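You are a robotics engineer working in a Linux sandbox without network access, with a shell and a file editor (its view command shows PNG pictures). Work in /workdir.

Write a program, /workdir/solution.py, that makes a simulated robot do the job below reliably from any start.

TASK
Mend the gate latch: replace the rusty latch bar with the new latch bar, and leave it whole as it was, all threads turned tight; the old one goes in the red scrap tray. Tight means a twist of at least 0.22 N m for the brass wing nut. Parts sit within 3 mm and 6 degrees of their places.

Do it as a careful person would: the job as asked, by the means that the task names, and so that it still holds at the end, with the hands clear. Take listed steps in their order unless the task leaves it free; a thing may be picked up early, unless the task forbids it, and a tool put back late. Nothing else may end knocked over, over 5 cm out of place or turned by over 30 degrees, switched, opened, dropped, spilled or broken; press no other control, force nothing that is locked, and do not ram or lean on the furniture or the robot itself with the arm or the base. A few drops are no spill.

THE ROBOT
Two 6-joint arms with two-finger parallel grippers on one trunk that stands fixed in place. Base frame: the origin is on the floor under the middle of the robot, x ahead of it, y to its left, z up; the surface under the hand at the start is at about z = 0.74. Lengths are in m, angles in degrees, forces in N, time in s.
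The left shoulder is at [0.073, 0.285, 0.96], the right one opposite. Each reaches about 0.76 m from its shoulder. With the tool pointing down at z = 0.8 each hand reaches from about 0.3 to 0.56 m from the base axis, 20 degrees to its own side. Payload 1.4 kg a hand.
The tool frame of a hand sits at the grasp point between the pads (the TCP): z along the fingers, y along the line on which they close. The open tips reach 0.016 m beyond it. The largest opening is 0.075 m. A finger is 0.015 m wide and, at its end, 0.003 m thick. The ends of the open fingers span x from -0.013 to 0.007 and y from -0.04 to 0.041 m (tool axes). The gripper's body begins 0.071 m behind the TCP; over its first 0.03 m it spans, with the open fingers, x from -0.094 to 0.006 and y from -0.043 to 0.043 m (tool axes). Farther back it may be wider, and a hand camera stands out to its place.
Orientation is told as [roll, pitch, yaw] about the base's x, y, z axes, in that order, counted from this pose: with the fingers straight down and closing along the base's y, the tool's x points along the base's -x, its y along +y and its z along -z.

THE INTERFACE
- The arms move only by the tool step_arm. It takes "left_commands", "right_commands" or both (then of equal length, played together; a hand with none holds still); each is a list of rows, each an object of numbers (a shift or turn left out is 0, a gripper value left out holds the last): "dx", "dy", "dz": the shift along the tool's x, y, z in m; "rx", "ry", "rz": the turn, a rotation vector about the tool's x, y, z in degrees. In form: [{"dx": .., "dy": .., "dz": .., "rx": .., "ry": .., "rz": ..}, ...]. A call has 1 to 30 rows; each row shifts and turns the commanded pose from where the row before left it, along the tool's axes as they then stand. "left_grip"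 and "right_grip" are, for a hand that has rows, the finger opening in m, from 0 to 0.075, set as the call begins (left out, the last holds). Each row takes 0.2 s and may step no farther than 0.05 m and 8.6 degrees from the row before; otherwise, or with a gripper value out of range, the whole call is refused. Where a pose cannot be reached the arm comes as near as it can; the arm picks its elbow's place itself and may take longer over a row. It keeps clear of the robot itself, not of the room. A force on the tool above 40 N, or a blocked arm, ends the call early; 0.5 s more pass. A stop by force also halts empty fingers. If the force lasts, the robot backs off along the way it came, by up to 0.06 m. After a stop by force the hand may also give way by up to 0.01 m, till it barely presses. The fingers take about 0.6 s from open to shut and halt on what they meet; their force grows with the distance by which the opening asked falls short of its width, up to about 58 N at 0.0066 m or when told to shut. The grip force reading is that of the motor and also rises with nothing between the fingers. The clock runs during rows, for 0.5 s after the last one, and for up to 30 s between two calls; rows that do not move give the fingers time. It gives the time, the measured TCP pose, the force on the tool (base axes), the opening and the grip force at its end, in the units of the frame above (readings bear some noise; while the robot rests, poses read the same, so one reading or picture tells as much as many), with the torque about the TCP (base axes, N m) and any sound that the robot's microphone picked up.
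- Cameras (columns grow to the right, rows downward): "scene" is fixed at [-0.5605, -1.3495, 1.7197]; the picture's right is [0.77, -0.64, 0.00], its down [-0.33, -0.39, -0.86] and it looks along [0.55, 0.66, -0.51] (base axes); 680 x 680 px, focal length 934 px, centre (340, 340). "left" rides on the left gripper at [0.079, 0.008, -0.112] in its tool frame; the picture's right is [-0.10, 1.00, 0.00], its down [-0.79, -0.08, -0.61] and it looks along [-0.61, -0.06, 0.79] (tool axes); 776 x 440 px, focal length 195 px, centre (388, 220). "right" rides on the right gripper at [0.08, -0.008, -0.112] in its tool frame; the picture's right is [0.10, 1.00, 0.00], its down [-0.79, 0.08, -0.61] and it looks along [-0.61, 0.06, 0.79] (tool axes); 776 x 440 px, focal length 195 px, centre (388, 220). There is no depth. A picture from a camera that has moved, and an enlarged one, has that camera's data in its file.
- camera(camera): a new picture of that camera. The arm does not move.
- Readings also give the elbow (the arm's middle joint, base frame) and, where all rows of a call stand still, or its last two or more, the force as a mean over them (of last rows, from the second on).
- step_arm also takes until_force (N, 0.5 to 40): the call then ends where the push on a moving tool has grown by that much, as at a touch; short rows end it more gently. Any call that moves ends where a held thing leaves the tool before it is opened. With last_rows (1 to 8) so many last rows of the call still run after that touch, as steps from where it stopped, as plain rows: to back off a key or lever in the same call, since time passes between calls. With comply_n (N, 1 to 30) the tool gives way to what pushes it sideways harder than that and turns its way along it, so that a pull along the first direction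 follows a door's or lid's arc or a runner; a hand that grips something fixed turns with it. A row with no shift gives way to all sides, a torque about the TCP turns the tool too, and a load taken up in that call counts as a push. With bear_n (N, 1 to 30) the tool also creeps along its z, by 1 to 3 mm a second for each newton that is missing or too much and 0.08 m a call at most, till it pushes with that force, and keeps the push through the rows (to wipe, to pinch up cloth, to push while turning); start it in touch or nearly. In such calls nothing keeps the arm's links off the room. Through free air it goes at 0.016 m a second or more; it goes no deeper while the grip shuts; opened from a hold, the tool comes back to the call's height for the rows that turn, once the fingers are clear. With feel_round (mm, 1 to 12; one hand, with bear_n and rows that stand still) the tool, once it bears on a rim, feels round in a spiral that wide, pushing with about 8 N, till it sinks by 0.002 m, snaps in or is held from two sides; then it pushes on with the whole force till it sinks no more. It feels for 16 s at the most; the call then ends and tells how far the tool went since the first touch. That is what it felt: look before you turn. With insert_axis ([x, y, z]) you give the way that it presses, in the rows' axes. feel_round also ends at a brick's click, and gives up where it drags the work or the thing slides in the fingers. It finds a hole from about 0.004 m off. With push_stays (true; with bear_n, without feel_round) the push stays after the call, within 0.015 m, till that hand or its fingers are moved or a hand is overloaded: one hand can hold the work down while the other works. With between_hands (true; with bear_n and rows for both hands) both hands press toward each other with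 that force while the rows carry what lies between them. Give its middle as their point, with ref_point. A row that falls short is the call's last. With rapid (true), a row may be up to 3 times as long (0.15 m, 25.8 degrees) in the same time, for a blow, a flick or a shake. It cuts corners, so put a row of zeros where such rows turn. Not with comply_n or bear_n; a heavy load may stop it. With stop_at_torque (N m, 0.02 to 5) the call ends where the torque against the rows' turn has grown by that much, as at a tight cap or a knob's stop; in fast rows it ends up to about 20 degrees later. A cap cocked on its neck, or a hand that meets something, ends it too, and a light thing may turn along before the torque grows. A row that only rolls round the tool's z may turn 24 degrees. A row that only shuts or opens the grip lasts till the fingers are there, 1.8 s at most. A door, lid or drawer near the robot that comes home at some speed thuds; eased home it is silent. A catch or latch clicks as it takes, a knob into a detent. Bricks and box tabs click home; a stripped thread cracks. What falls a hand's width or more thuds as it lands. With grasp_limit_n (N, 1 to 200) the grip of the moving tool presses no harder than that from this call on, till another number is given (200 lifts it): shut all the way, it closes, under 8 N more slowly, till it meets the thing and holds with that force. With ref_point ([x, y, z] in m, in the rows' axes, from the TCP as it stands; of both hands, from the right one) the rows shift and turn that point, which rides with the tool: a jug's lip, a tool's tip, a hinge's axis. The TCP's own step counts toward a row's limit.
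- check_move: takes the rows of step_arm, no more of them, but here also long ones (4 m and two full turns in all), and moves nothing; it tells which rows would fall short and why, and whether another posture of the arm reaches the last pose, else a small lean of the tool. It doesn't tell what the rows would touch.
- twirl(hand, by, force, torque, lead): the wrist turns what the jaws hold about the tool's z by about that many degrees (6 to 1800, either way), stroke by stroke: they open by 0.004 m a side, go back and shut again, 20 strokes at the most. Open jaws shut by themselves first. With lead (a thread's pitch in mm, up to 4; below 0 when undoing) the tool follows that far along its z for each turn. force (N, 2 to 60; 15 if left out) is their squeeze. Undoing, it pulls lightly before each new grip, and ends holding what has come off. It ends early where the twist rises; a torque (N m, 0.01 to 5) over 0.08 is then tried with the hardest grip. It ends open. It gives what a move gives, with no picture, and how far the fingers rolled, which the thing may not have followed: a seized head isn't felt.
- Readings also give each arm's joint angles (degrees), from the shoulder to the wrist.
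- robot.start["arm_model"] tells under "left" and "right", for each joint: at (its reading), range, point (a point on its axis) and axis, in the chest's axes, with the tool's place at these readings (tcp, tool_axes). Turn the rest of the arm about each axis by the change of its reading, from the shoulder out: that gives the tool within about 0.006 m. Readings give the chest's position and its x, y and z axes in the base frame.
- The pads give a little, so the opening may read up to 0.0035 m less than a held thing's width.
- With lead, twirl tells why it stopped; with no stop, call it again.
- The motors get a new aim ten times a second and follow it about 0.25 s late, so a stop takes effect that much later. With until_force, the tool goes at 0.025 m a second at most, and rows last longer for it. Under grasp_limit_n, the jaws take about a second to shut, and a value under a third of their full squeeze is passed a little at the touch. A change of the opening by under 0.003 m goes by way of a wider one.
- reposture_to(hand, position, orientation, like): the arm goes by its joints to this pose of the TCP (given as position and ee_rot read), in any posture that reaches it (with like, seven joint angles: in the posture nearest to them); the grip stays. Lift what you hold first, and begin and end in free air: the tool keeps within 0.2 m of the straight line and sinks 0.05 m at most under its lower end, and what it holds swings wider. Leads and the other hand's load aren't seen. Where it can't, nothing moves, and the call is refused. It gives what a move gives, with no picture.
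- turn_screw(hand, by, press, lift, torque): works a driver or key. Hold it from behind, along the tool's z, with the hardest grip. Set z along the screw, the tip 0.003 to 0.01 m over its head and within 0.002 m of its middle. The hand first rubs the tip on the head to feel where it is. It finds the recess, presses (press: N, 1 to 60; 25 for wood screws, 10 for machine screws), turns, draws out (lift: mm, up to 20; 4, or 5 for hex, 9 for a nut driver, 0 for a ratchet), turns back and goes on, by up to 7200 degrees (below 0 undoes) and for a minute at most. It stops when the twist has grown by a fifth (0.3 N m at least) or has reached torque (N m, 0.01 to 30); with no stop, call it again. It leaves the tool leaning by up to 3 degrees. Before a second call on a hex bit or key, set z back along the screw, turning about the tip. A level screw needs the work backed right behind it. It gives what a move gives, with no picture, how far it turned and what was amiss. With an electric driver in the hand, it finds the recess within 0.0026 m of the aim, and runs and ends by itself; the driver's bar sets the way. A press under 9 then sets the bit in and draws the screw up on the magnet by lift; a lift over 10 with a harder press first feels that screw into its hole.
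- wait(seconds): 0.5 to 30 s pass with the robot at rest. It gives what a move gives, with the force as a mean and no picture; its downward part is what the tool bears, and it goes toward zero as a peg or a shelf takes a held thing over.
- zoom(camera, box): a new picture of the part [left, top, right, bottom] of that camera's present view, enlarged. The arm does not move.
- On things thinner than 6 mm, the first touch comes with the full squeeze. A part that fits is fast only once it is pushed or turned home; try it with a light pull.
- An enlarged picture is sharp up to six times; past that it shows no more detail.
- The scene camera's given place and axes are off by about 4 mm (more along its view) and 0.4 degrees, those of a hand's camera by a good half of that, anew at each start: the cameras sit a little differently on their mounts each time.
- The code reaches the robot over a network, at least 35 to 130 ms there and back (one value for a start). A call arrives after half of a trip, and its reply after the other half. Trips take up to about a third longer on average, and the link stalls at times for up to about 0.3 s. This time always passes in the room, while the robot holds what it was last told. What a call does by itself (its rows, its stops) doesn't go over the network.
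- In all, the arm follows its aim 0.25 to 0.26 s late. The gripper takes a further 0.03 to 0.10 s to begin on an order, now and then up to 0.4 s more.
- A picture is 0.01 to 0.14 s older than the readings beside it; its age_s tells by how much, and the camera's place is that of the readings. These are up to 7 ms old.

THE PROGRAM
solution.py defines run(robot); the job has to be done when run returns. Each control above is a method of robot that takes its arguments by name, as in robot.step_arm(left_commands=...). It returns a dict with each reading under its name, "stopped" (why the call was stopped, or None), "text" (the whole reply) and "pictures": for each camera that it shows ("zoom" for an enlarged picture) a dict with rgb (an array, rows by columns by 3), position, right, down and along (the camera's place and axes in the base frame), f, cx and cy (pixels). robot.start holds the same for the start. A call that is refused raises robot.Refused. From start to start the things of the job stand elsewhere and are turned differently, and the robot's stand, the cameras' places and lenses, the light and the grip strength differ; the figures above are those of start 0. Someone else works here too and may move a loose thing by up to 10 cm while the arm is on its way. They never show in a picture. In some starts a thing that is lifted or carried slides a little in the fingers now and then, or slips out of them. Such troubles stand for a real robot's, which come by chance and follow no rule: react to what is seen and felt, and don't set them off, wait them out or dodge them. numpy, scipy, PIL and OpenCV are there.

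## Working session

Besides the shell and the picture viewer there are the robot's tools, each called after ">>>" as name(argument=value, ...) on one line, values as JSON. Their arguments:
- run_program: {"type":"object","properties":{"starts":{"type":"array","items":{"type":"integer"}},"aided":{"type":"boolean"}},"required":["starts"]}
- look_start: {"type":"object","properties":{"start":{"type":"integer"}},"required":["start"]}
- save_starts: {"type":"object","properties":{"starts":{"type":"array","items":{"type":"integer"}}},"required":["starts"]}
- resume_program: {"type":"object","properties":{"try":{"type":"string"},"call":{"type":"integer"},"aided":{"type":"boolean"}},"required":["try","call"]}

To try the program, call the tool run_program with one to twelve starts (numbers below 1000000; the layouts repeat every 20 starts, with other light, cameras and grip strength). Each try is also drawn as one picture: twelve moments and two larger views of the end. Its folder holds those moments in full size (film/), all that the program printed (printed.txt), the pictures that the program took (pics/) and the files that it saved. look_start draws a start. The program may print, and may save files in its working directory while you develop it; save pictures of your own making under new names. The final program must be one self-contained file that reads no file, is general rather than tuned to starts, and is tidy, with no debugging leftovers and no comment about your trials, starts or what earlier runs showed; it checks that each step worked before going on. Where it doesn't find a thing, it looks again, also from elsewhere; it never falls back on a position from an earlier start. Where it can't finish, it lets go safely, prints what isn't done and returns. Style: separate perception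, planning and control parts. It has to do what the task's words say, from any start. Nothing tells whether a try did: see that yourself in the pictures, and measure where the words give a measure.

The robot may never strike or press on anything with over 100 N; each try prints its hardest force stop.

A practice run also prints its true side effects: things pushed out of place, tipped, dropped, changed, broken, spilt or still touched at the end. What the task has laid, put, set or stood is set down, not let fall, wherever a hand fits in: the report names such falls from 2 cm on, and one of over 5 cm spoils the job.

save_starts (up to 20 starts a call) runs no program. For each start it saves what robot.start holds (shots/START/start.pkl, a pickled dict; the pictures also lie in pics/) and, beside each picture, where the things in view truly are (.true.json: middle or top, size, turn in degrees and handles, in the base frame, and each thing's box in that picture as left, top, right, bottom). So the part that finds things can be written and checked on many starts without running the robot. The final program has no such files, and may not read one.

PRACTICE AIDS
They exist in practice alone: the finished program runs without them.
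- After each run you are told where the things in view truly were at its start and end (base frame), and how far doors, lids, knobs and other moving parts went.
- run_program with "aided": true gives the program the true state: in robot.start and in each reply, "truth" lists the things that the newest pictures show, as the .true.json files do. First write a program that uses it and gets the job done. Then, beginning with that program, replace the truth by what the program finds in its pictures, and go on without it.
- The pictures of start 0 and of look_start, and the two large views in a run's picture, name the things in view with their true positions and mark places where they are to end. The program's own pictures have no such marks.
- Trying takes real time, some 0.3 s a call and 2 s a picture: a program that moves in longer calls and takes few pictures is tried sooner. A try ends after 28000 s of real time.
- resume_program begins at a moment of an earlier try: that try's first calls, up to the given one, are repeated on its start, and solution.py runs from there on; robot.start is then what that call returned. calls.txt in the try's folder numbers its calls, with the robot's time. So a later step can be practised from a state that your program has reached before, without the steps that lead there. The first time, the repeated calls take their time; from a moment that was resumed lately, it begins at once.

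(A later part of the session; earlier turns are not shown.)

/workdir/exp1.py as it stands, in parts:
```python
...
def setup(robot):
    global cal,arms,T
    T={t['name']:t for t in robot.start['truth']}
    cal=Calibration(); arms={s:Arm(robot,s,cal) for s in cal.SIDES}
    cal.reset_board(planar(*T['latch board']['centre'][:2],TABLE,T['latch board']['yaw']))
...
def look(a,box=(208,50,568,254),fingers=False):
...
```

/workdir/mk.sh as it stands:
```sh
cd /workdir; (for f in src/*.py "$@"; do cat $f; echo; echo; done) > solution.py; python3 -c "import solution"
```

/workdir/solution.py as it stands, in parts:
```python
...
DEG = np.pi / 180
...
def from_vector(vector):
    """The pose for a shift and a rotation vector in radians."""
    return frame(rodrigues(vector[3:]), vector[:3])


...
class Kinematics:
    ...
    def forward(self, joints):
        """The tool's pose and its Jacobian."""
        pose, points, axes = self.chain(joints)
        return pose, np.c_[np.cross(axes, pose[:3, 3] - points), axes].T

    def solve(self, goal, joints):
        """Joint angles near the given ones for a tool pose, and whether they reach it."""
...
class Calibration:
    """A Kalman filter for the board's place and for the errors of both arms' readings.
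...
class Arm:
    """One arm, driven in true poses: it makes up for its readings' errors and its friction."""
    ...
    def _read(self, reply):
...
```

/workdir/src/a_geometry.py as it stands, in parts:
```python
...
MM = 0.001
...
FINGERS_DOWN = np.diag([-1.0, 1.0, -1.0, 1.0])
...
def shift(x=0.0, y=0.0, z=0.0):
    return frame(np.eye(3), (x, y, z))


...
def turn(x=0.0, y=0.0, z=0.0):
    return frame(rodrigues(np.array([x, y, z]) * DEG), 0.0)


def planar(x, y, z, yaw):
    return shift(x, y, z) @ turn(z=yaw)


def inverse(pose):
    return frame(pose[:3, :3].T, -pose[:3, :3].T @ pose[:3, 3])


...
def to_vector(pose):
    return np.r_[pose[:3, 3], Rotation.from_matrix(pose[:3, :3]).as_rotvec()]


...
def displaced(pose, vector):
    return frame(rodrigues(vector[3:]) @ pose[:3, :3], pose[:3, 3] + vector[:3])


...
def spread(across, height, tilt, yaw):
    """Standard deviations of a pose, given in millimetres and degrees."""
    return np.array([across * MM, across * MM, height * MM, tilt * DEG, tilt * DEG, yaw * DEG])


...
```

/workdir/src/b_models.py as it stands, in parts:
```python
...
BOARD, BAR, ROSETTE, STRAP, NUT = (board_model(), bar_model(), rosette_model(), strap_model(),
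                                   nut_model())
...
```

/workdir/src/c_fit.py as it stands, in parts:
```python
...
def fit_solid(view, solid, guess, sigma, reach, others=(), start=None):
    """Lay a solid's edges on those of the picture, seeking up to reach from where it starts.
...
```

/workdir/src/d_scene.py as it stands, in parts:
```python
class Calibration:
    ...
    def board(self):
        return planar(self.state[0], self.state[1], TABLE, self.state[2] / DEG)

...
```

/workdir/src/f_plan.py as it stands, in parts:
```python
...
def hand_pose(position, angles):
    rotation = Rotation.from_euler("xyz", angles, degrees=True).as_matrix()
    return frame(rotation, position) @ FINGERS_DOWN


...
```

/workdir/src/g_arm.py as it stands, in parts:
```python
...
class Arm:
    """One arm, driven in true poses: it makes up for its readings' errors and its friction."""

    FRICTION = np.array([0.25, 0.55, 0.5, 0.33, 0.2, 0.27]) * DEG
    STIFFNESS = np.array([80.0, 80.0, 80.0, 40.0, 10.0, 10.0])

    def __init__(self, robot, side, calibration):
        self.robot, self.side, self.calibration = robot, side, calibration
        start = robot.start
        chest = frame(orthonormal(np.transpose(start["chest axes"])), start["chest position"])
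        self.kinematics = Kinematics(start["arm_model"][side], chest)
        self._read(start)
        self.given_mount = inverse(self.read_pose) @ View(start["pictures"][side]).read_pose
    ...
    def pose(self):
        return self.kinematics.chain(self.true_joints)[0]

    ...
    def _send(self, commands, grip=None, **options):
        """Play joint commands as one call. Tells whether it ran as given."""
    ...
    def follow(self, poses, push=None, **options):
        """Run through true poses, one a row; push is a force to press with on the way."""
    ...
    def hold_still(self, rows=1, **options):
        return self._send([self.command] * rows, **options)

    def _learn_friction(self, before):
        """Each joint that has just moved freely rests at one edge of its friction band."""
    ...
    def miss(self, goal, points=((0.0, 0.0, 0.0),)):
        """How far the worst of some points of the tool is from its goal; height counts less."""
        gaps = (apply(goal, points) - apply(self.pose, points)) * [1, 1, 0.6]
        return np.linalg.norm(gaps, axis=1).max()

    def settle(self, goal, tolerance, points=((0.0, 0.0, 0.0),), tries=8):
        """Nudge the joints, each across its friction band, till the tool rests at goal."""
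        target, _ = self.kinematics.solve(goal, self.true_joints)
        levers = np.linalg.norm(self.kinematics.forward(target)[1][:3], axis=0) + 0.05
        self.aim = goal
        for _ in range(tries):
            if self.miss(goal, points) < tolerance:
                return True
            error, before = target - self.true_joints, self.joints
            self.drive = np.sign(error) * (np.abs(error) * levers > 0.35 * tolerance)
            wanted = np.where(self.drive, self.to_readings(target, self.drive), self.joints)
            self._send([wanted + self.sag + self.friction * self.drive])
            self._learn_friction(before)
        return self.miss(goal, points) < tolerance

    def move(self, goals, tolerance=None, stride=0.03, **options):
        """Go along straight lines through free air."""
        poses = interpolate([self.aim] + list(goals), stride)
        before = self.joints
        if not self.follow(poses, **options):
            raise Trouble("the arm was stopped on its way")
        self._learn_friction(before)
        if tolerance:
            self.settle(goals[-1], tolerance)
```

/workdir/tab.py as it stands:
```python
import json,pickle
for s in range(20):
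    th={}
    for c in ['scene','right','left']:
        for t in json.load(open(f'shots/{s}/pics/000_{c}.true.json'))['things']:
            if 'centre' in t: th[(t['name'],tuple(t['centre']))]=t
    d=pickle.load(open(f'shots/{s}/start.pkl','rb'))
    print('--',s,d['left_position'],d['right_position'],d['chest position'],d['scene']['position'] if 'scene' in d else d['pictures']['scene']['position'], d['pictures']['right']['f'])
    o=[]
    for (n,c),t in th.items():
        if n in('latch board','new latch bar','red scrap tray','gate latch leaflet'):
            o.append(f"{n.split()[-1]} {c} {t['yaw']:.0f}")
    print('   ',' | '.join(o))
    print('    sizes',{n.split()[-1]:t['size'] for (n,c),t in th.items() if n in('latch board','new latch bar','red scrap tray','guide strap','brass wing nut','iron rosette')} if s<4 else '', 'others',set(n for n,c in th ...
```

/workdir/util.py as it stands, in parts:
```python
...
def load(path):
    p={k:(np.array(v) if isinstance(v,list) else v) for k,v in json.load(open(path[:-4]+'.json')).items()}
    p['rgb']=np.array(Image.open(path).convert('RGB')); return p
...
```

```bash
cd /workdir && cat dev.py exp1.py util.py mont.py; python3 tab.py
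```

```text
import pickle as _pk, time as _time, traceback as _tb
np.set_printoptions(suppress=True, linewidth=170, precision=2)
U = np.array([1e3] * 3 + [1 / DEG] * 3)
class Spy:
    def __init__(s, robot):
        s.r, s.start, s.Refused, s.log, s.n, s.clock = robot, robot.start, robot.Refused, [], 0, 0
    def __getattr__(s, name):
        def call(**kw):
            o = getattr(s.r, name)(**kw); s.n += 1; s.last = o
            s.clock = o.get('clock', s.clock)
            s.log.append((name, kw, {k: v for k, v in o.items() if k != 'pictures'}))
            if name in ('step_arm', 'twirl', 'wait'):
                ex = [l for l in o['text'].split('\n') if not l.startswith(('left_', 'right_', 'chest', 'clock', 'left joints', 'right joints'))]
                if ex: print(f'  [{s.n}] !!', ex)
            return o
        return call
def run(robot):
    robot=Spy(robot)
    try: go(robot)
    except Exception: print(_tb.format_exc())
    _pk.dump(robot.log,open('log.pkl','wb')); print(' \n'*900)
def setup(robot):
    global cal,arms,T
    T={t['name']:t for t in robot.start['truth']}
    cal=Calibration(); arms={s:Arm(robot,s,cal) for s in cal.SIDES}
    cal.reset_board(planar(*T['latch board']['centre'][:2],TABLE,T['latch board']['yaw']))
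ASM=[(BAR,shift(-.125,0,.037)),(ROSETTE,shift(-.125,0,.045)),(STRAP,shift(.055,0,.046)),(NUT,shift(-.125,0,.053)),(NUT,shift(.055,-.034,.054)),(NUT,shift(.055,.034,.054))]
def look(a,box=(208,50,568,254),fingers=False):
    v=View(a.robot.zoom(camera=a.side,box=list(box))['pictures']['zoom'])
    if fingers:
        for s in(-1,1):
            pr=lambda:inverse(cal.mount(a))@shift(y=s*a.opening/2)
            f=fit_solid(v,FINGERS[s],pr(),spread(2,2,.2,.2),.005,[(PALM,inverse(cal.mount(a)))]); cal.update(pr,f)
        print('mount',cal.state[cal.at[a.side,'mount']]*U,f.support)
    M=inverse(cal.mount(a)); v.blinds=[(FINGERS[s],M@shift(y=s*a.opening/2),.8*MM) for s in(-1,1)]+[(PALM,M,0)]
    cal.advance(a); pr=lambda:inverse(cal.camera(a))@cal.board
    g=pr(); sg=cal.uncertainty(pr); big=sg[:3].max()>.003
    fs=[fit_solid(v,BOARD,g,3*sg,.008 if big else .004,[(s,shift(x,y)@g@A) for s,A in ASM],shift(x,y)@g) for x in((-.012,0,.012) if big else (0,)) for y in((-.012,0,.012) if big else (0,))]
    f=max(fs,key=lambda f:f.support)
    f=fit_solid(v,BOARD,g,3*sg,.002,[(s,f.pose@A) for s,A in ASM],f.pose)
    b=inverse(cal.board)@a.pose; cal.update(pr,f); v.pose=cal.camera(a)
    print(f'[{a.robot.n}] look {f.support:.2f} {f.count} z={cal.surprise:.1f}',difference(inverse(cal.board)@a.pose,b)*U)
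    return v
def go(robot):
    setup(robot); a=arms['right']; l=arms['left']
    l.move([hand_pose((.28,.3,.95),(0,0,0))])
    seat=lambda:cal.board@shift(.055,-.034,.054)
    def G(h,yaw): return seat()@shift(z=h+.010)@turn(z=90+yaw)@FINGERS_DOWN@shift(.002,0,-.0095)
    def nut(v,h,yaw):
        f=fit_solid(v,NUT,inverse(v.pose)@seat()@planar(0,0,h,yaw),spread(.5,3,1,10),.003); d=to_vector(inverse(seat())@v.pose@f.pose)*U
        print('   nut',round(f.support,2),d); return d[2]*MM,d[5]
    def st(tag,g): print(f'[{robot.n}] {robot.clock}',tag,difference(a.pose,g)*U,a.force,a.torque,a.opening,a.squeeze)
    a.move([G(.07,0)],grip=.046); look(a,fingers=True)
    for yaw in (80,0,-80):
        a.move([G(.028,yaw)]); look(a)
        for k in range(7):
            st('settle',G(.028,yaw))
            if a.settle(G(.028,yaw),.0004,tries=1): break
        st('settled',G(.028,yaw)); nut(look(a),0,0)
    a.move([G(.028,0)],.001); look(a); a.move([G(0,0)],.001,stride=.01); look(a); st('down',G(0,0))
    h,y=0,0
    def stroke(y0,y1,h0,h1,**k):
        n=int(abs(y1-y0)/7)+1
        a.follow([G(h0+(h1-h0)*t,y0+(y1-y0)*t) for t in np.arange(1,n+1)/n],**k)
    own=T['latch board']['yaw']<-85
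    if own:
        for k in range(9):
            a.hold_still(grip=0.); st('shut',G(h,y))
            stroke(y,100,h,h+.001); st('turned',G(h,100))
            a.hold_still(grip=.046); h,y=nut(look(a),h+.0007,100)
            stroke(100,y-180,h,h); y-=180; a.settle(G(h,y),.001); st('back',G(h,y))
    else:
        for k in range(4):
            o=robot.twirl(hand='right',by=-360,force=40,lead=-2.); a._read(o); a.command=a.joints; st('twirl',G(0,0)); v=look(a); print([t for t in robot.last['truth'] if 'nut' in t['name'] and abs(t['centre'][0]-seat()[0,3])+abs(t['centre'][1]-seat()[1,3])<.03])
import json, numpy as np, cv2, pickle
from PIL import Image
def load(path):
    p={k:(np.array(v) if isinstance(v,list) else v) for k,v in json.load(open(path[:-4]+'.json')).items()}
    p['rgb']=np.array(Image.open(path).convert('RGB')); return p
def proj(p,X):
    d=np.array(X)-p['position']; z=d@p['along']
    return np.stack([p['cx']+p['f']*(d@p['right'])/z,p['cy']+p['f']*(d@p['down'])/z],-1)
def rect(p,o,ex,ey,xr,yr,s,grid=10):
    xs=np.arange(xr[0],xr[1],1/s);ys=np.arange(yr[1],yr[0],-1/s)
    X,Y=np.meshgrid(xs,ys)
    uv=proj(p,np.array(o)+X[...,None]*ex/1000+Y[...,None]*ey/1000).astype(np.float32)-.5
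    im=cv2.remap(p['rgb'],uv[...,0],uv[...,1],cv2.INTER_CUBIC); im=(255*(im/255.)**.7).astype(np.uint8); g=im.copy()
    for x in range(-300,300,grid):
        if xr[0]<=x<xr[1]:
            c=int((x-xr[0])*s);cv2.line(g,(c,0),(c,9999),(0,255,255));cv2.putText(im,str(x),(c+1,10),0,.35,(0,0,255));cv2.putText(g,str(x),(c+1,10),0,.35,(0,0,255))
        if yr[0]<x<=yr[1]:
            r=int((yr[1]-x)*s);cv2.line(g,(0,r),(9999,r),(0,255,255));cv2.putText(im,str(x),(0,r-1),0,.35,(0,0,255));cv2.putText(g,str(x),(0,r-1),0,.35,(0,0,255))
    return cv2.addWeighted(im,.7,g,.3,0)
def axes(yaw):
    a=np.radians(yaw);return np.array([np.cos(a),np.sin(a),0]),np.array([-np.sin(a),np.cos(a),0])
def stack(ims,out='/workdir/pics/m.png'):
    w=max(i.shape[1] for i in ims)
    Image.fromarray(np.vstack([np.pad(i,((0,0),(0,w-i.shape[1]),(0,0))) for i in ims])).save(out)
def hs(ims):
    h=max(i.shape[0] for i in ims)
    return np.hstack([np.pad(i,((0,h-i.shape[0]),(0,0),(0,0))) for i in ims])
def truth(s):
    th={}
    for c in ['scene','right','left']:
        for t in json.load(open(f'/workdir/shots/{s%20}/pics/000_{c}.true.json'))['things']:
            if 'centre' in t: th[t['name']]=t
    return th
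import sys
from PIL import Image, ImageDraw
def mont(files,out,cols=3,w=600):
    ims=[Image.open(f).convert('RGB') if isinstance(f,str) else Image.fromarray(f) for f in files]
    ims=[i.resize((w,int(i.height*w/i.width)),Image.LANCZOS) for i in ims]
    h=max(i.height for i in ims); rows=(len(ims)+cols-1)//cols
    W=Image.new('RGB',(cols*w,rows*h))
    for k,i in enumerate(ims):
        if isinstance(files[k],str): ImageDraw.Draw(i).text((3,3),files[k].replace('runs/','').replace('pics/','')[-34:],fill=(0,255,255))
        W.paste(i,((k%cols)*w,(k//cols)*h))
    W.save(out)
if __name__=='__main__':
    mont(sys.argv[3:],'/workdir/pics/m.png',int(sys.argv[1]),int(sys.argv[2]))
-- 0 [0.2738, 0.009, 0.9671] [0.2914, -0.2664, 0.9653] [-0.0, 0.0, 0.9601] [-0.5605 -1.3495  1.7197] 194.6
    board (0.378, -0.193, 0.772) -96 | bar (0.395, -0.507, 0.758) 48 | tray (0.39, 0.065, 0.755) -90 | leaflet (0.575, -0.242, 0.888) -88
    sizes {'board': [0.33, 0.13, 0.064], 'bar': [0.26, 0.03, 0.037], 'rosette': [0.038, 0.038, 0.008], 'strap': [0.094, 0.026, 0.008], 'nut': [0.036, 0.017, 0.021], 'tray': [0.11, 0.3, 0.03]} others {'beeswax candle'}
-- 1 [0.2627, 0.0765, 1.0003] [0.3283, -0.2175, 0.9655] [-0.0, 0.0, 0.9601] [-0.0828 -0.2377  2.0704] 194.6
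    board (0.347, -0.125, 0.772) -112 | bar (0.427, -0.416, 0.758) 2 | leaflet (0.574, -0.117, 0.888) -89 | tray (0.39, 0.165, 0.755) -90
    sizes {'board': [0.33, 0.13, 0.064], 'bar': [0.26, 0.03, 0.037], 'rosette': [0.038, 0.038, 0.008], 'strap': [0.094, 0.026, 0.008], 'nut': [0.036, 0.017, 0.021], 'tray': [0.11, 0.3, 0.03]} others {'beeswax candle'}
-- 2 [0.2661, 0.067, 0.9658] [0.297, -0.2597, 0.9651] [-0.0001, -0.0, 0.9601] [-0.0738 -0.8434  1.2339] 194.6
    board (0.337, -0.157, 0.772) -87 | bar (0.318, -0.444, 0.758) -6 | tray (0.34, 0.115, 0.755) -90 | leaflet (0.498, -0.186, 0.888) -93
    sizes {'board': [0.33, 0.13, 0.064], 'bar': [0.26, 0.03, 0.037], 'rosette': [0.038, 0.038, 0.008], 'strap': [0.094, 0.026, 0.008], 'nut': [0.036, 0.017, 0.021], 'tray': [0.11, 0.3, 0.03]} others {'beeswax candle'}
-- 3 [0.3454, 0.194, 0.9648] [0.2836, -0.4306, 0.9641] [0.0001, 0.0002, 0.96] [-0.0198  1.0926  1.1285] 194.6
    board (0.385, -0.007, 0.772) -102 | bar (0.465, -0.319, 0.758) 13 | tray (0.39, 0.265, 0.755) -90 | leaflet (0.557, -0.047, 0.888) -90
    sizes {'board': [0.33, 0.13, 0.064], 'bar': [0.26, 0.03, 0.037], 'rosette': [0.038, 0.038, 0.008], 'strap': [0.094, 0.026, 0.008], 'nut': [0.036, 0.017, 0.021], 'tray': [0.11, 0.3, 0.03]} others {'beeswax candle', 'bench light switch'}
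-- 4 [0.3087, 0.1301, 0.9657] [0.3182, -0.1038, 0.9656] [-0.0, -0.0, 0.96] [-0.4282 -1.1532  1.7577] 194.6
    board (0.301, -0.058, 0.772) -82 | bar (0.3, -0.295, 0.758) -1 | leaflet (0.515, -0.101, 0.888) -90 | tray (0.34, 0.215, 0.755) -90
    sizes  others {'beeswax candle'}
-- 5 [0.2702, 0.025, 0.9673] [0.3096, -0.243, 0.9652] [-0.0, 0.0001, 0.9601] [-0.2479 -0.9393  1.6229] 194.6
    board (0.265, -0.155, 0.772) -116 | bar (0.267, -0.396, 0.758) 5 | leaflet (0.474, -0.175, 0.888) -90 | tray (0.29, 0.115, 0.755) -90
    sizes  others {'beeswax candle'}
-- 6 [0.3055, 0.1322, 0.9661] [0.3031, -0.1371, 0.9658] [0.0001, -0.0, 0.96] [ 0.064  -0.65    1.5602] 194.6
    board (0.35, -0.102, 0.772) -88 | bar (0.411, -0.385, 0.758) -138 | tray (0.44, 0.165, 0.755) -90 | leaflet (0.608, -0.131, 0.888) -85
    sizes  others {'brass spacer', 'beeswax candle'}
-- 7 [0.3202, 0.1007, 0.9656] [0.3243, -0.2253, 0.9979] [-0.0, 0.0001, 0.9599] [-0.0623  0.9296  1.1527] 194.6
    board (0.393, -0.145, 0.772) -110 | bar (0.407, -0.476, 0.758) -20 | tray (0.44, 0.115, 0.755) -90 | leaflet (0.609, -0.183, 0.888) -89
    sizes  others {'brass candle cup', 'brass spacer', 'beeswax candle'}
-- 8 [0.2704, -0.043, 0.9675] [0.2842, -0.3259, 0.9649] [-0.0001, -0.0, 0.96] [-0.0179 -0.9515  1.3635] 194.6
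    board (0.293, -0.28, 0.772) -90 | bar (0.443, -0.534, 0.758) 170 | tray (0.34, 0.065, 0.755) -90 | leaflet (0.52, -0.269, 0.888) -89
    sizes  others {'beeswax candle'}
-- 9 [0.2682, 0.057, 0.986] [0.3197, -0.2296, 0.9948] [-0.0, 0.0, 0.9601] [-0.3528  0.3852  1.847 ] 194.6
    board (0.245, -0.131, 0.772) -82 | bar (0.269, -0.455, 0.758) 147 | leaflet (0.472, -0.197, 0.888) -91 | tray (0.29, 0.115, 0.755) -90
    sizes  others {'beeswax candle'}
-- 10 [0.3161, 0.1021, 0.9661] [0.2981, -0.1494, 0.965] [-0.0, 0.0, 0.9599] [-0.1812 -0.9111  1.1677] 194.6
    board (0.241, -0.116, 0.772) -111 | bar (0.315, -0.42, 0.758) -37 | leaflet (0.467, -0.081, 0.888) -85 | tray (0.29, 0.215, 0.755) -90
    sizes  others set()
-- 11 [0.3115, 0.1247, 0.966] [0.3128, -0.1109, 0.966] [0.0, 0.0001, 0.9599] [-0.1468 -1.0841  1.5172] 194.6
    board (0.358, -0.081, 0.772) -61 | bar (0.421, -0.375, 0.758) -14 | tray (0.39, 0.215, 0.755) -90 | leaflet (0.581, -0.083, 0.888) -92
    sizes  others {'beeswax candle'}
-- 12 [0.2688, 0.0376, 0.9675] [0.276, -0.2816, 0.9967] [0.0, -0.0001, 0.9599] [ 0.0031 -0.0268  1.4787] 194.6
    board (0.251, -0.141, 0.772) -63 | bar (0.255, -0.462, 0.758) -64 | tray (0.29, 0.115, 0.755) -90 | leaflet (0.466, -0.181, 0.888) -92
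    sizes  others {'beeswax candle'}
-- 13 [0.2653, 0.0643, 0.9675] [0.3362, -0.2045, 0.9652] [-0.0, -0.0, 0.9601] [-0.101   0.9476  1.1605] 194.6
    board (0.43, -0.139, 0.772) -92 | bar (0.404, -0.409, 0.758) 0 | tray (0.44, 0.165, 0.755) -90 | leaflet (0.619, -0.127, 0.888) -94
    sizes  others {'brass candle cup', 'brass spacer', 'beeswax candle'}
-- 14 [0.274, 0.0167, 0.9686] [0.3288, -0.2661, 1.0226] [0.0, -0.0, 0.96] [ 0.0268 -0.8     1.4914] 194.6
    board (0.383, -0.186, 0.772) -92 | bar (0.476, -0.507, 0.758) -12 | tray (0.39, 0.065, 0.755) -90 | leaflet (0.543, -0.224, 0.888) -90
    sizes  others {'brass spacer', 'beeswax candle'}
-- 15 [0.27, 0.0479, 0.966] [0.3287, -0.2762, 0.9654] [0.0, 0.0, 0.9601] [-0.1207  0.0999  2.0839] 194.6
    board (0.271, -0.155, 0.772) -108 | bar (0.309, -0.512, 0.758) -25 | leaflet (0.473, -0.198, 0.888) -91 | tray (0.29, 0.115, 0.755) -90
    sizes  others {'beeswax candle'}
-- 16 [0.2689, 0.0409, 0.9667] [0.287, -0.2713, 1.0064] [-0.0001, 0.0, 0.9601] [-0.0366 -0.0941  1.7636] 194.6
    board (0.253, -0.139, 0.772) -74 | bar (0.316, -0.45, 0.758) -7 | tray (0.29, 0.115, 0.755) -90 | leaflet (0.475, -0.182, 0.888) -92
    sizes  others {'beeswax candle'}
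-- 17 [0.2646, 0.0634, 0.9661] [0.3425, -0.1942, 0.9654] [-0.0, -0.0, 0.9602] [ 0.0768 -0.785   1.3908] 194.6
    board (0.408, -0.137, 0.772) -82 | bar (0.404, -0.405, 0.758) 23 | tray (0.44, 0.115, 0.755) -90 | leaflet (0.625, -0.198, 0.888) -89
    sizes  others {'brass spacer', 'beeswax candle'}
-- 18 [0.273, 0.0168, 0.966] [0.3268, -0.315, 0.9859] [-0.0001, 0.0001, 0.9601] [-0.1512 -0.6508  1.4623] 194.6
    board (0.356, -0.249, 0.772) -95 | bar (0.368, -0.482, 0.758) -12 | tray (0.39, 0.065, 0.755) -90 | leaflet (0.574, -0.225, 0.888) -90
    sizes  others {'beeswax candle'}
-- 19 [0.3081, 0.1294, 0.9657] [0.2639, -0.068, 1.009] [0.0001, 0.0, 0.9601] [ 0.0595 -0.7446  1.3975] 194.6
    board (0.352, -0.045, 0.772) -79 | bar (0.339, -0.357, 0.758) -11 | tray (0.34, 0.215, 0.755) -90 | leaflet (0.528, -0.088, 0.888) -89
    sizes  others {'beeswax candle'}
```

View /workdir/start0/pics/000_scene.png

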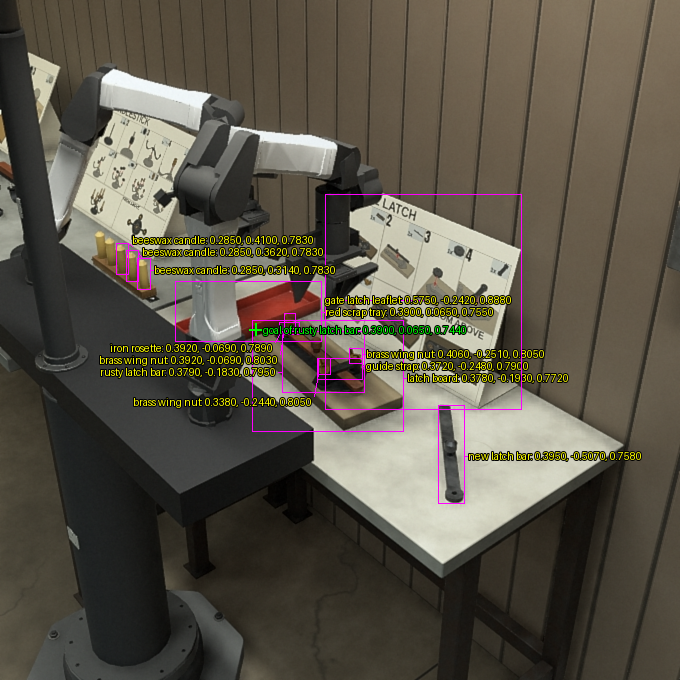

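```bash
cd /workdir && ls runs runs/007_start6 runs/007_start6/pics | head -80; tail -70 runs/007_start6/printed.txt | head -5; grep -v '^ *$' runs/007_start6/printed.txt | tail -32; python3 mont.py 2 776 start0/pics/000_right.png start0/pics/000_left.png $(ls runs/007_start6/pics/*.png | tail -2)
```

```text
runs:
002_start13
002_start16
002_start2
003_start2
004_start10
004_start11
004_start4
004_start6
005_start10
006_start10
006_start5
007_start17
007_start6

runs/007_start6:
calls.txt
film
film.png
log.pkl
pics
printed.txt
solution.py

runs/007_start6/pics:
000_left.json
000_left.png
000_right.json
000_right.png
000_scene.json
000_scene.png
003_zoom.json
003_zoom.png
006_zoom.json
006_zoom.png
012_zoom.json
012_zoom.png
015_zoom.json
015_zoom.png
017_zoom.json
017_zoom.png
019_zoom.json
019_zoom.png
028_zoom.json
028_zoom.png
031_zoom.json
031_zoom.png
033_zoom.json
033_zoom.png
038_zoom.json
038_zoom.png
051_zoom.json
051_zoom.png
061_zoom.json
061_zoom.png
072_zoom.json
072_zoom.png
080_zoom.json
080_zoom.png
088_zoom.json
088_zoom.png
096_zoom.json
096_zoom.png
104_zoom.json
104_zoom.png
114_zoom.json
114_zoom.png
 
 
 
 
 
   nut 0.96 [ 0.05  0.07  2.14  0.44  0.12 99.28]
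[56] 80.4 back [-0.49 -0.32 -0.64  0.04 -0.06 -0.15] [-1.9 -0.8  0.7] [ 0.03  0.   -0.03] 0.0456 0.1
[57] 81.4 shut [-0.62 -0.35 -0.61  0.02  0.04 -0.12] [-0.4  0.2 -0.4] [-0.02  0.06 -0.05] 0.0347 52.3
[58] 87.2 turned [ 0.33 -0.51  1.17 -0.18 -0.02 -0.67] [ 3.1  0.1 -0.3] [ 0.14 -0.01 -0.04] 0.0347 51.9
[60] look 0.94 184 z=1.1 [-0.24 -0.12 -0.01 -0.02  0.02  0.03]
   nut 0.96 [ 0.18  0.11  2.85  0.41  0.08 99.5 ]
[62] 95.1 back [ 0.65  0.08  0.21  0.15 -0.13  0.06] [ 0.4  0.7 -0.2] [0.01 0.01 0.02] 0.0456 0.1
[63] 96.6 shut [-0.55 -0.27 -0.12  0.08  0.16  0.15] [0.7 1.1 0.3] [-0.05  0.02  0.  ] 0.0347 52.1
[64] 102.4 turned [ 0.24 -0.31  1.81 -0.09  0.1  -0.92] [ 1.9 -1.4 -1.3] [ 0.11 -0.1  -0.04] 0.0347 52.1
[66] look 0.94 186 z=0.4 [ 0.02 -0.01 -0.08 -0.02  0.   -0.  ]
   nut 0.98 [ 0.03  0.    3.32  0.34  0.21 98.77]
[68] 110.5 back [ 0.47  0.86  0.2   0.11 -0.06  0.19] [1.  0.8 1.3] [-0.04  0.02 -0.02] 0.0456 0.0
[69] 112.0 shut [-0.84  0.42 -0.34  0.04  0.23  0.09] [-0.7  0.1  2.6] [-0.04  0.    0.  ] 0.0347 52.2
[70] 117.8 turned [ 0.22 -0.73  1.48 -0.05  0.02 -0.81] [ 2.   0.1 -1.8] [ 0.15 -0.19 -0.05] 0.0347 52.1
[72] look 0.94 189 z=0.5 [ 0.08 -0.02 -0.04 -0.01 -0.01 -0.03]
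   nut 0.97 [ 0.15  0.05  4.03  0.15  0.07 98.93]
[74] 125.6 back [-0.07  0.16  0.08 -0.03 -0.18 -0.06] [-0.5 -0.8  0.9] [0.01 0.   0.07] 0.0456 0.0
[75] 126.5 shut [-0.74  0.17 -0.19 -0.    0.02 -0.07] [-2.6 -0.9  1.9] [-0.08 -0.15 -0.02] 0.0347 52.0
[76] 132.4 turned [ 0.12 -0.32  1.38 -0.22 -0.01 -0.43] [ 2.   0.3 -0.8] [ 0.09 -0.1  -0.05] 0.0347 52.1
[78] look 0.94 189 z=0.8 [ 0.1  -0.06  0.03  0.   -0.03  0.04]
   nut 0.96 [ 0.2   0.14  4.81  0.19  0.07 99.6 ]
[80] 140.2 back [ 0.11 -0.11 -0.5   0.03 -0.07 -0.06] [-2.2 -0.3  1.8] [ 0.   -0.03 -0.02] 0.0456 0.0
[81] 141.7 shut [-0.4  -0.46 -0.26 -0.1   0.12 -0.11] [-2.  -0.9 -0.3] [ 0.   -0.07 -0.01] 0.0347 51.9
[82] 147.5 turned [ 0.19 -0.26  1.9  -0.1  -0.2  -0.49] [ 3.8  0.  -0.6] [ 0.09  0.14 -0.04] 0.0347 52.0
[84] look 0.94 190 z=1.0 [ 0.04  0.01 -0.01 -0.01  0.   -0.07]
   nut 0.97 [ 0.24  0.09  5.35  0.03  0.06 99.69]
[88] 156.9 back [ 0.19  0.17 -0.94 -0.03 -0.18 -0.09] [-2.4 -1.2  0.8] [0.05 0.   0.03] 0.0456 0.1
[89] 157.9 shut [-0.62  0.31 -1.06  0.11 -0.06  0.04] [-0.3 -0.4  1.5] [-0.02  0.    0.01] 0.0347 51.9
[90] 163.7 turned [ 0.04 -0.18  1.   -0.   -0.19 -0.35] [ 6.   3.  -1.3] [-0.24  0.64 -0.08] 0.0347 51.9
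[92] look 0.93 190 z=0.3 [-0.03  0.02 -0.06  0.    0.    0.01]
   nut 0.98 [-0.07 -0.06  5.49  0.01  0.01 99.76]
[94] 171.5 back [-0.31  0.57  0.41 -0.1   0.12  0.11] [0.4 0.5 1.1] [-0.02  0.04  0.01] 0.0456 0.1
```

View /workdir/pics/m.png

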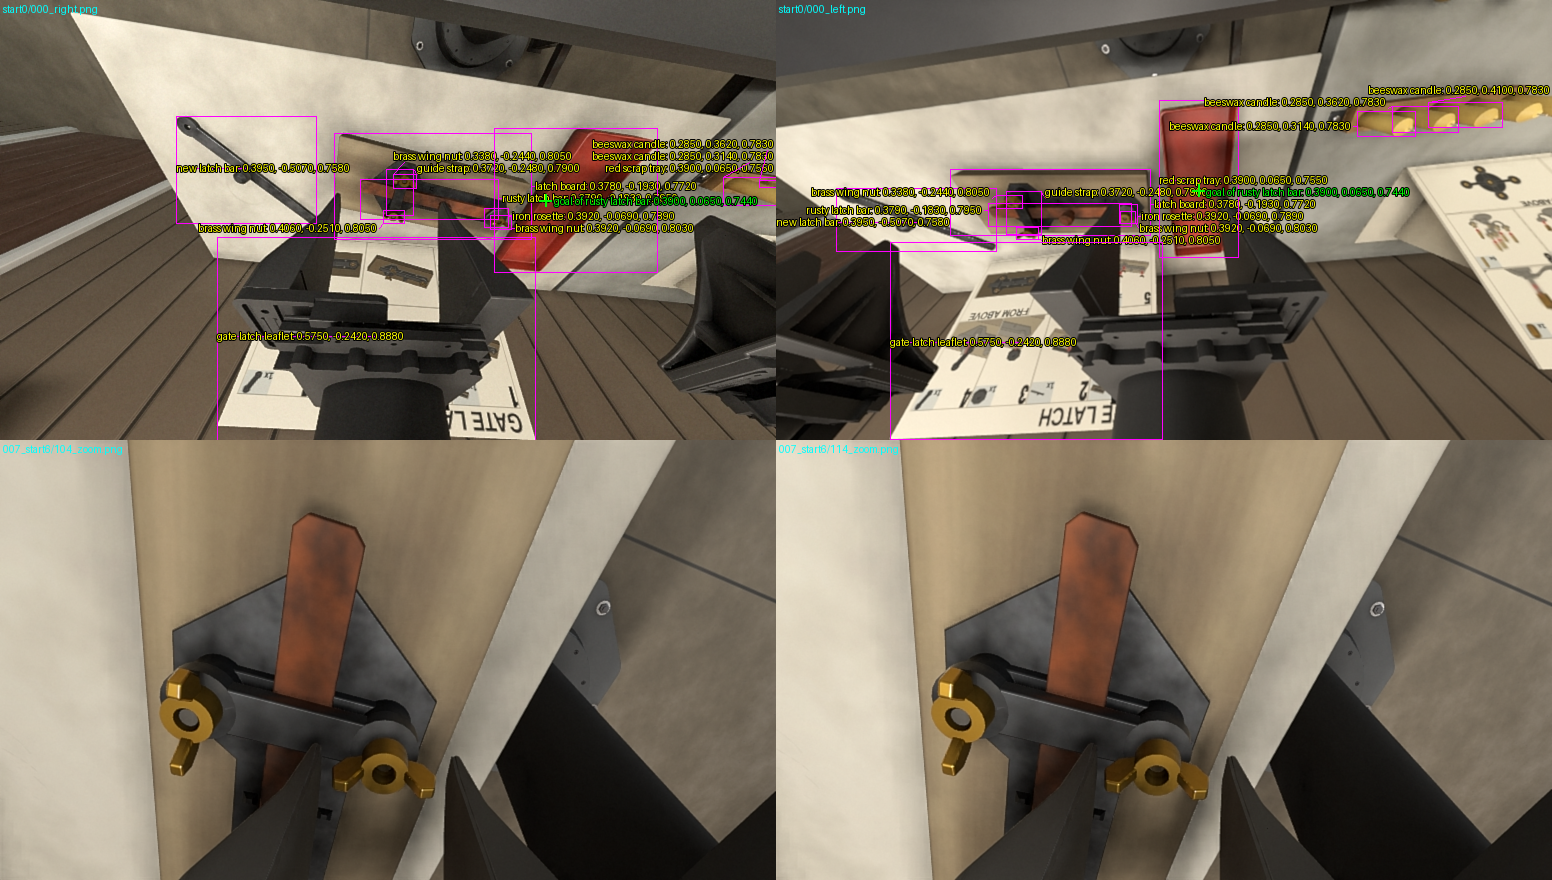

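```bash
cd /workdir && cat > t10.py <<'E'
import pickle,sys
from solution import *
np.set_printoptions(suppress=True, linewidth=200, precision=2, formatter={'float':lambda x:f'{x:5.2f}'})
st=pickle.load(open('shots/6/start.pkl','rb')); log=pickle.load(open('runs/007_start6/log.pkl','rb'))
class R: start=st
a=Arm(R,'right',Calibration()); P=a.read_pose.copy(); c=a.joints.copy(); rows=[]
for n,(name,kw,o) in enumerate(log,1):
    if name!='step_arm' or 'right_commands' not in kw: continue
    c0=c.copy(); q0=a.joints.copy()
    for r in kw['right_commands']:
        P=P@from_vector(np.array([r[k] for k in('dx','dy','dz','rx','ry','rz')])*[1,1,1,DEG,DEG,DEG]); c,_=a.kinematics.solve(P,c)
    a._read(o); J=a.kinematics.forward(a.joints)[1]; tau=J.T@np.r_[a.force,a.torque]
    rows.append(np.r_[c-a.joints,tau])
    if n<40: print(n,len(kw['right_commands']),'dc',np.clip((c-c0)/DEG,-9,9),'dq',np.clip((a.joints-q0)/DEG,-9,9),'lag',(c-a.joints)/DEG,'tau',tau)
rows=np.array(rows)
for j in range(6): print(j,np.polyfit(rows[:,j],rows[:,6+j],1),np.corrcoef(rows[:,j],rows[:,6+j])[0,1])
E
python3 t10.py
```

```text
2 3 dc [-4.22  4.86  9.00 -9.00  0.69 -6.05] dq [-4.08  4.39  9.00 -9.00  0.27 -5.98] lag [-0.15  0.47  0.42 -0.32  0.42 -0.07] tau [ 0.22 -0.28  0.14  0.36 -0.18  0.01]
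4 13 dc [ 9.00 -0.17  9.00 -9.00  0.04 -9.00] dq [ 9.00  0.76  9.00 -9.00  0.27 -9.00] lag [ 0.41 -0.46  0.13 -0.13  0.20  0.06] tau [-0.06  0.27  0.06 -0.12  0.05 -0.01]
6 1 dc [ 0.29  1.01 -1.19  0.97 -0.81  0.82] dq [ 0.46  0.05 -0.44  0.61 -0.33  0.56] lag [ 0.24  0.50 -0.62  0.23 -0.28  0.32] tau [-0.22  0.42  1.51  1.01  0.10  0.15]
7 1 dc [-0.87 -0.53 -0.06 -0.55 -0.07 -0.16] dq [-0.39 -0.06 -0.20 -0.44 -0.01  0.12] lag [-0.24  0.03 -0.47  0.13 -0.34  0.04] tau [-0.14  0.39  0.57  0.22  0.06  0.02]
8 1 dc [-0.04  0.53  0.82  0.50 -0.06 -0.24] dq [-0.18  0.18  0.21  0.67 -0.35 -0.30] lag [-0.10  0.38  0.14 -0.04 -0.06  0.10] tau [ 0.33 -0.02  0.20  0.17 -0.20  0.09]
9 1 dc [ 0.83 -1.08 -0.74 -0.41  0.77  0.42] dq [ 0.43 -0.11 -0.23 -0.23  0.57  0.33] lag [ 0.30 -0.59 -0.37 -0.21  0.15  0.19] tau [-0.16  0.62  0.30 -0.16 -0.00 -0.04]
10 1 dc [-0.22  0.51  0.70 -0.08 -0.61 -0.39] dq [ 0.01  0.02  0.10 -0.11 -0.43 -0.29] lag [ 0.07 -0.11  0.23 -0.18 -0.03  0.09] tau [-0.41  0.19  0.12 -0.05  0.17 -0.07]
12 13 dc [-9.00  1.47 -2.61  0.66  0.22  9.00] dq [-9.00  2.11 -2.67  0.66  0.27  9.00] lag [-0.20 -0.74  0.29 -0.18 -0.08  0.16] tau [ 0.08 -0.26 -0.85 -0.55 -0.02  0.01]
14 1 dc [-0.05 -0.10  0.06 -0.11  0.37 -0.42] dq [-0.14  0.04 -0.04 -0.01 -0.01 -0.24] lag [-0.11 -0.89  0.39 -0.28  0.30 -0.02] tau [ 0.13  0.14 -0.36 -0.40 -0.11  0.05]
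16 13 dc [-4.10 -9.00  9.00 -2.83  0.03  9.00] dq [-4.46 -9.00  9.00 -2.58  0.22  9.00] lag [ 0.26 -0.78  0.65 -0.52  0.11  0.34] tau [-0.75  0.03 -1.20 -1.01  0.36  0.18]
18 1 dc [-0.74  1.31  0.26 -0.21 -0.31 -0.19] dq [-0.35  0.09  0.64 -0.64 -0.12 -0.05] lag [-0.13  0.44  0.28 -0.09 -0.08  0.20] tau [ 0.07 -0.06  0.23  0.24 -0.07  0.01]
19 1 dc [ 0.21  0.04 -0.96  0.59  0.18 -0.05] dq [ 0.03  0.28 -0.29  0.43  0.03 -0.07] lag [ 0.05  0.21 -0.38  0.07  0.07  0.22] tau [ 0.03 -0.02  0.01  0.02 -0.01 -0.02]
20 1 dc [ 0.03 -1.24  0.37 -0.35  0.03  0.23] dq [ 0.05 -0.30 -0.08 -0.13 -0.00  0.35] lag [ 0.04 -0.73  0.07 -0.14  0.10  0.10] tau [ 0.00  0.19 -0.05 -0.16  0.05  0.00]
21 1 dc [ 0.05  1.10  0.38  0.30 -0.00 -0.37] dq [-0.03  0.06  0.22  0.14  0.02 -0.43] lag [ 0.11  0.31  0.23  0.02  0.08  0.16] tau [-0.02 -0.44 -0.39 -0.06 -0.05  0.02]
22 1 dc [-0.03 -0.53 -0.76 -0.30  0.02  0.32] dq [-0.04 -0.11 -0.02 -0.28 -0.02  0.27] lag [ 0.12 -0.12 -0.51  0.01  0.12  0.21] tau [-0.09  0.01 -0.10 -0.05  0.06  0.01]
23 1 dc [-0.04  0.55 -0.08  0.34 -0.02 -0.08] dq [ 0.02  0.07 -0.16  0.21  0.08  0.02] lag [ 0.06  0.36 -0.42  0.14  0.02  0.11] tau [-0.06  0.26  0.53  0.29  0.08  0.00]
24 1 dc [ 0.02  0.05  0.75 -0.13 -0.22  0.02] dq [-0.06  0.12  0.14 -0.08 -0.13 -0.05] lag [ 0.14  0.29  0.19  0.09 -0.07  0.18] tau [-0.09 -0.27 -0.44 -0.18  0.02  0.04]
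26 13 dc [ 5.37  9.00 -9.00  2.92 -0.02 -9.00] dq [ 5.26  8.86 -9.00  2.96 -0.07 -9.00] lag [ 0.25  0.53 -0.43  0.05 -0.03 -0.24] tau [-0.04 -0.18  0.02  0.13  0.02  0.01]
28 3 dc [ 0.02  3.60  3.31 -6.45 -0.02 -0.16] dq [-0.04  3.61  2.62 -6.13 -0.05 -0.34] lag [ 0.31  0.53  0.26 -0.27  0.01 -0.05] tau [-0.13 -0.52 -0.93 -0.47  0.05  0.01]
30 1 dc [ 0.00  0.00  0.00  0.00  0.00  0.00] dq [ 0.10  0.02  0.02 -0.00  0.09 -0.01] lag [ 0.22  0.51  0.24 -0.27 -0.08 -0.05] tau [-0.22 -0.52 -0.38 -0.01 -0.01  0.04]
31 15 dc [ 9.00 -5.41  5.86 -1.67  0.04 -9.00] dq [ 9.00 -4.04  5.57 -1.45  0.01 -9.00] lag [ 0.23 -0.86  0.53 -0.49 -0.05 -0.60] tau [-0.05 -0.77 -1.27 -0.76  0.05 -0.04]
32 1 dc [ 0.00  0.00  0.00  0.00  0.00  0.00] dq [-0.10 -0.36  0.40 -0.35 -0.21 -0.69] lag [ 0.33 -0.50  0.13 -0.14  0.16  0.09] tau [ 0.02 -0.14 -0.71 -0.49  0.00 -0.04]
34 26 dc [-9.00 -4.74  6.44 -1.73 -0.04  9.00] dq [-9.00 -4.68  6.19 -1.66  0.04  9.00] lag [ 0.26 -0.56  0.38 -0.22  0.08  0.52] tau [-0.13  0.09 -0.23 -0.24  0.16  0.00]
35 1 dc [-0.64  1.25  0.00  0.15  0.41  0.00] dq [-0.35  0.12  0.32  0.03  0.33  0.23] lag [-0.03  0.57  0.07 -0.10  0.15  0.28] tau [-0.07 -0.05 -0.02 -0.02 -0.01 -0.01]
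36 1 dc [ 0.76 -0.65 -0.69  0.03 -0.42 -0.19] dq [ 0.42 -0.07 -0.55  0.29 -0.14  0.02] lag [ 0.31 -0.01 -0.07 -0.36 -0.13  0.07] tau [-0.28 -0.02 -0.15 -0.07  0.19  0.01]
37 1 dc [-0.19  0.69  0.63 -0.18  0.17  0.02] dq [ 0.02  0.15  0.37 -0.60  0.12  0.01] lag [ 0.11  0.53  0.19  0.06 -0.08  0.08] tau [ 0.02 -0.12 -0.35 -0.21 -0.01  0.03]
38 1 dc [ 0.02 -0.62 -0.20  0.40 -0.22  0.01] dq [ 0.03 -0.08 -0.04  0.81 -0.13  0.03] lag [ 0.10 -0.01  0.02 -0.34 -0.17  0.07] tau [-0.10  0.03 -0.53 -0.44  0.06  0.07]
39 1 dc [ 0.03 -0.08  0.21 -0.41  0.18  0.03] dq [ 0.02 -0.03  0.00 -0.46  0.10  0.12] lag [ 0.10 -0.06  0.23 -0.29 -0.08 -0.03] tau [-0.16 -0.32 -0.49 -0.18  0.01  0.02]
0 [-34.42 -0.00] -0.5853773049205867
1 [-1.24 -0.07] -0.03876764142428209
2 [-70.33 -0.21] -0.6081030256931107
3 [43.00 -0.01] 0.48433240886864937
4 [-13.39  0.02] -0.25264190280138243
5 [ 6.76 -0.01] 0.4738281157012522
```

```bash
cd /workdir && python3 - <<'E'
import re
s=open('src/g_arm.py').read()
a=s.index('    def settle('); b=s.index('    def move(')
s=s[:a]+'''    def settle(self, goal, tolerance, points=((0.0, 0.0, 0.0),), tries=8):
        """Nudge the joints against their friction till the tool rests at goal."""
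        target, _ = self.kinematics.solve(goal, self.true_joints)
        self.aim, urge = goal, np.zeros(6)
        for _ in range(tries):
            if self.miss(goal, points) < tolerance:
                return True
            error = target - self.true_joints
            urge = np.where(urge * error > 0, urge + 0.5 * self.DRAG * error, self.DRAG * error)
            urge = np.clip(urge, -1.5 * self.FRICTION, 1.5 * self.FRICTION)
            self.drive = np.clip(urge / self.FRICTION, -1, 1)
            self._send([self.joints + error + urge + self.sag])
        return self.miss(goal, points) < tolerance

'''+s[b:]
s=s.replace("    STIFFNESS =","    DRAG = np.array([0.6, 3.0, 1.2, 0.2, 0.5, 0.3])\n    STIFFNESS =")
s=s.replace("        self._learn_friction(before)\n        if tolerance","        if tolerance")
open('src/g_arm.py','w').write(s)
e=open('exp1.py').read()
open('exp0.py','w').write(e[:e.index('def go(')])
E
cat > exp2.py <<'E'
def go(robot):
    setup(robot); a=arms['right']; l=arms['left']
    var={-88:'A',-82:'B',-92:'C',-110:'D'}[min((-88,-82,-92,-110),key=lambda y:abs(y-T['latch board']['yaw']))]; print('variant',var)
    l.move([hand_pose((.28,.3,.95),(0,0,0))])
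    seat=lambda:cal.board@shift(.055,-.034,.054)
    def G(h,yaw,off=np.eye(4)): return seat()@shift(z=h)@off@shift(z=.010)@turn(z=90+yaw)@FINGERS_DOWN@shift(.002,0,-.0095)
    def nut(v,h,yaw,sg=spread(.5,3,1,10)):
        g=inverse(v.pose)@seat()@planar(0,0,h,yaw)
        f=max((fit_solid(v,NUT,g,sg,.003,(),g@shift(z=z)) for z in(-.002,0,.002)),key=lambda f:f.support); d=to_vector(inverse(seat())@v.pose@f.pose)*U
        print('   nut',round(f.support,2),d,'in hand',to_vector(inverse(inverse(G(0,0))@seat())@inverse(a.pose)@v.pose@f.pose)*U); return d[2]*MM,d[5]
    def where(): return to_vector(inverse(seat())@a.pose@inverse(G(0,0))@seat())*U
    def st(tag): print(f'[{robot.n}] {robot.clock}',tag,where(),a.force,a.torque,a.opening,a.squeeze,'lag',(a.command-a.joints)/DEG)
    a.move([G(.07,0)],grip=.046); look(a,fingers=True)
    if var=='D':
        W=lambda z,x=0,y=0:cal.board@shift(.135+x,-.035+y,.028+z)@turn(z=90)@FINGERS_DOWN
        a.move([W(.06)],grip=.01); look(a); a.move([W(.022)],.0005); look(a)
        for z in list(range(20,8,-2))+[6,2,-2,-6,-10]:
            a.follow([W(z*MM)]); print(z,to_vector(inverse(W(0))@a.pose)*U,a.force,a.torque,(a.command-a.joints)/DEG)
        look(a)
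        for x,y in((.004,0),(.008,0),(0,0),(0,.004),(0,.008)):
            a.follow([W(-.01,x,y)]); print(x,y,to_vector(inverse(W(0))@a.pose)*U,a.force,a.torque,(a.command-a.joints)/DEG)
        a.move([W(.08),G(.07,0)],grip=.046)
    for yaw in (80,-80,0):
        a.move([G(.028,yaw)]); look(a)
        for k in range(1,2):
            n=robot.n; print('settled',a.settle(G(.028,yaw),.0004),robot.n-n,a.miss(G(.028,yaw))/MM)
    a.move([G(0,0)],.001,stride=.01); look(a); st('down')
    h,y=0,0
    rate={'A':7,'B':20,'C':14,'D':14}[var]
    def stroke(y0,y1,h0,h1,**k):
        n=int(abs(y1-y0)/rate)+1
        if rate>7: k['rapid']=True
        return a.follow([G(h0+(h1-h0)*t,y0+(y1-y0)*t) for t in np.arange(1,n+1)/n],**k)
    for k in range(14):
        a.hold_still(grip=0.)
        if k==0 and var in'AB':
            st('shut')
            for y in range(2,22,2): a.follow([G(0,y)]); st(f'loosen {y}')
        stroke(y,95,h,h+.0006); st('turned'); h+=.0006
        if k>=6:
            z0=where()[2]; a.follow([G(h+.004,95),G(h+.008,95)]); st('pulled')
            if where()[2]-z0>3: break
            a.follow([G(h,95)]); st('relaxed')
        a.hold_still(grip=.046); y=95
        if k>=5 or k==0: h,y=nut(look(a),h,95)
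        stroke(95,y-180,h,h); y-=180; a.settle(G(h,y),.001); st('back')
    a.move([G(.03,95)],stride=.01); st('lifted'); nut(look(a),.03,95,spread(2,2,3,5))
    off={'A':np.eye(4),'B':shift(x=.0012),'C':turn(x=3),'D':shift(y=.002)}[var]
    a.move([G(.013,95,off)],.0004,stride=.01); st('above'); nut(look(a),.013,95,spread(2,2,3,5))
    for z in (11,9,7,5,3,1,-1):
        a.follow([G(z*MM,95,off)]); st(f'lower {z}')
    h,_=nut(look(a),where()[2]*MM,95,spread(2,2,3,5)); y=95
    if h>.008:
        a.follow([G(.002,95,shift(r*np.cos(t),r*np.sin(t))@off) for r in(.002,.004,.006) for t in np.arange(8)*np.pi/4]); st('wiggled')
        a.follow([G(.002,95)]); h,_=nut(look(a),where()[2]*MM,95,spread(2,2,3,5))
    for k in range(14):
        if h<.0012:
            for y in np.arange(y-4,-86,-4):
                a.follow([G(h-.001,y)]); st(f'tighten {y:.0f}')
                if abs(a.torque[2])>{'A':3,'B':.5,'C':.9,'D':.35}[var] or abs(where()[5]-y)>25: break
            else: y=None
            if y is not None:
                nut(look(a),0,where()[5]); a.follow([G(0,y+t*(where()[5]-y)) for t in(.25,.5,.75,1)]); st('eased'); a.hold_still(grip=.046); nut(look(a),0,where()[5]); break
        else: stroke(y,-85,h-.003,h-.0036); st('turned')
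        h-=.0006
        if k==0:
            a.follow([G(h+.004,-85),G(h+.008,-85)]); st('pulled'); a.follow([G(h-.002,-85)])
        a.follow([G(h,-85)]); a.hold_still(grip=.046); h,y=nut(look(a),h,-85)
        stroke(-85,y+180,h,h); y+=180; a.settle(G(h,y),.001); a.hold_still(grip=0.); st('shut')
    a.move([displaced(a.aim,np.array([0,0,.06,0,0,0]))])
E
sh mk.sh dev.py exp0.py exp2.py
```

```text
(no output)
```

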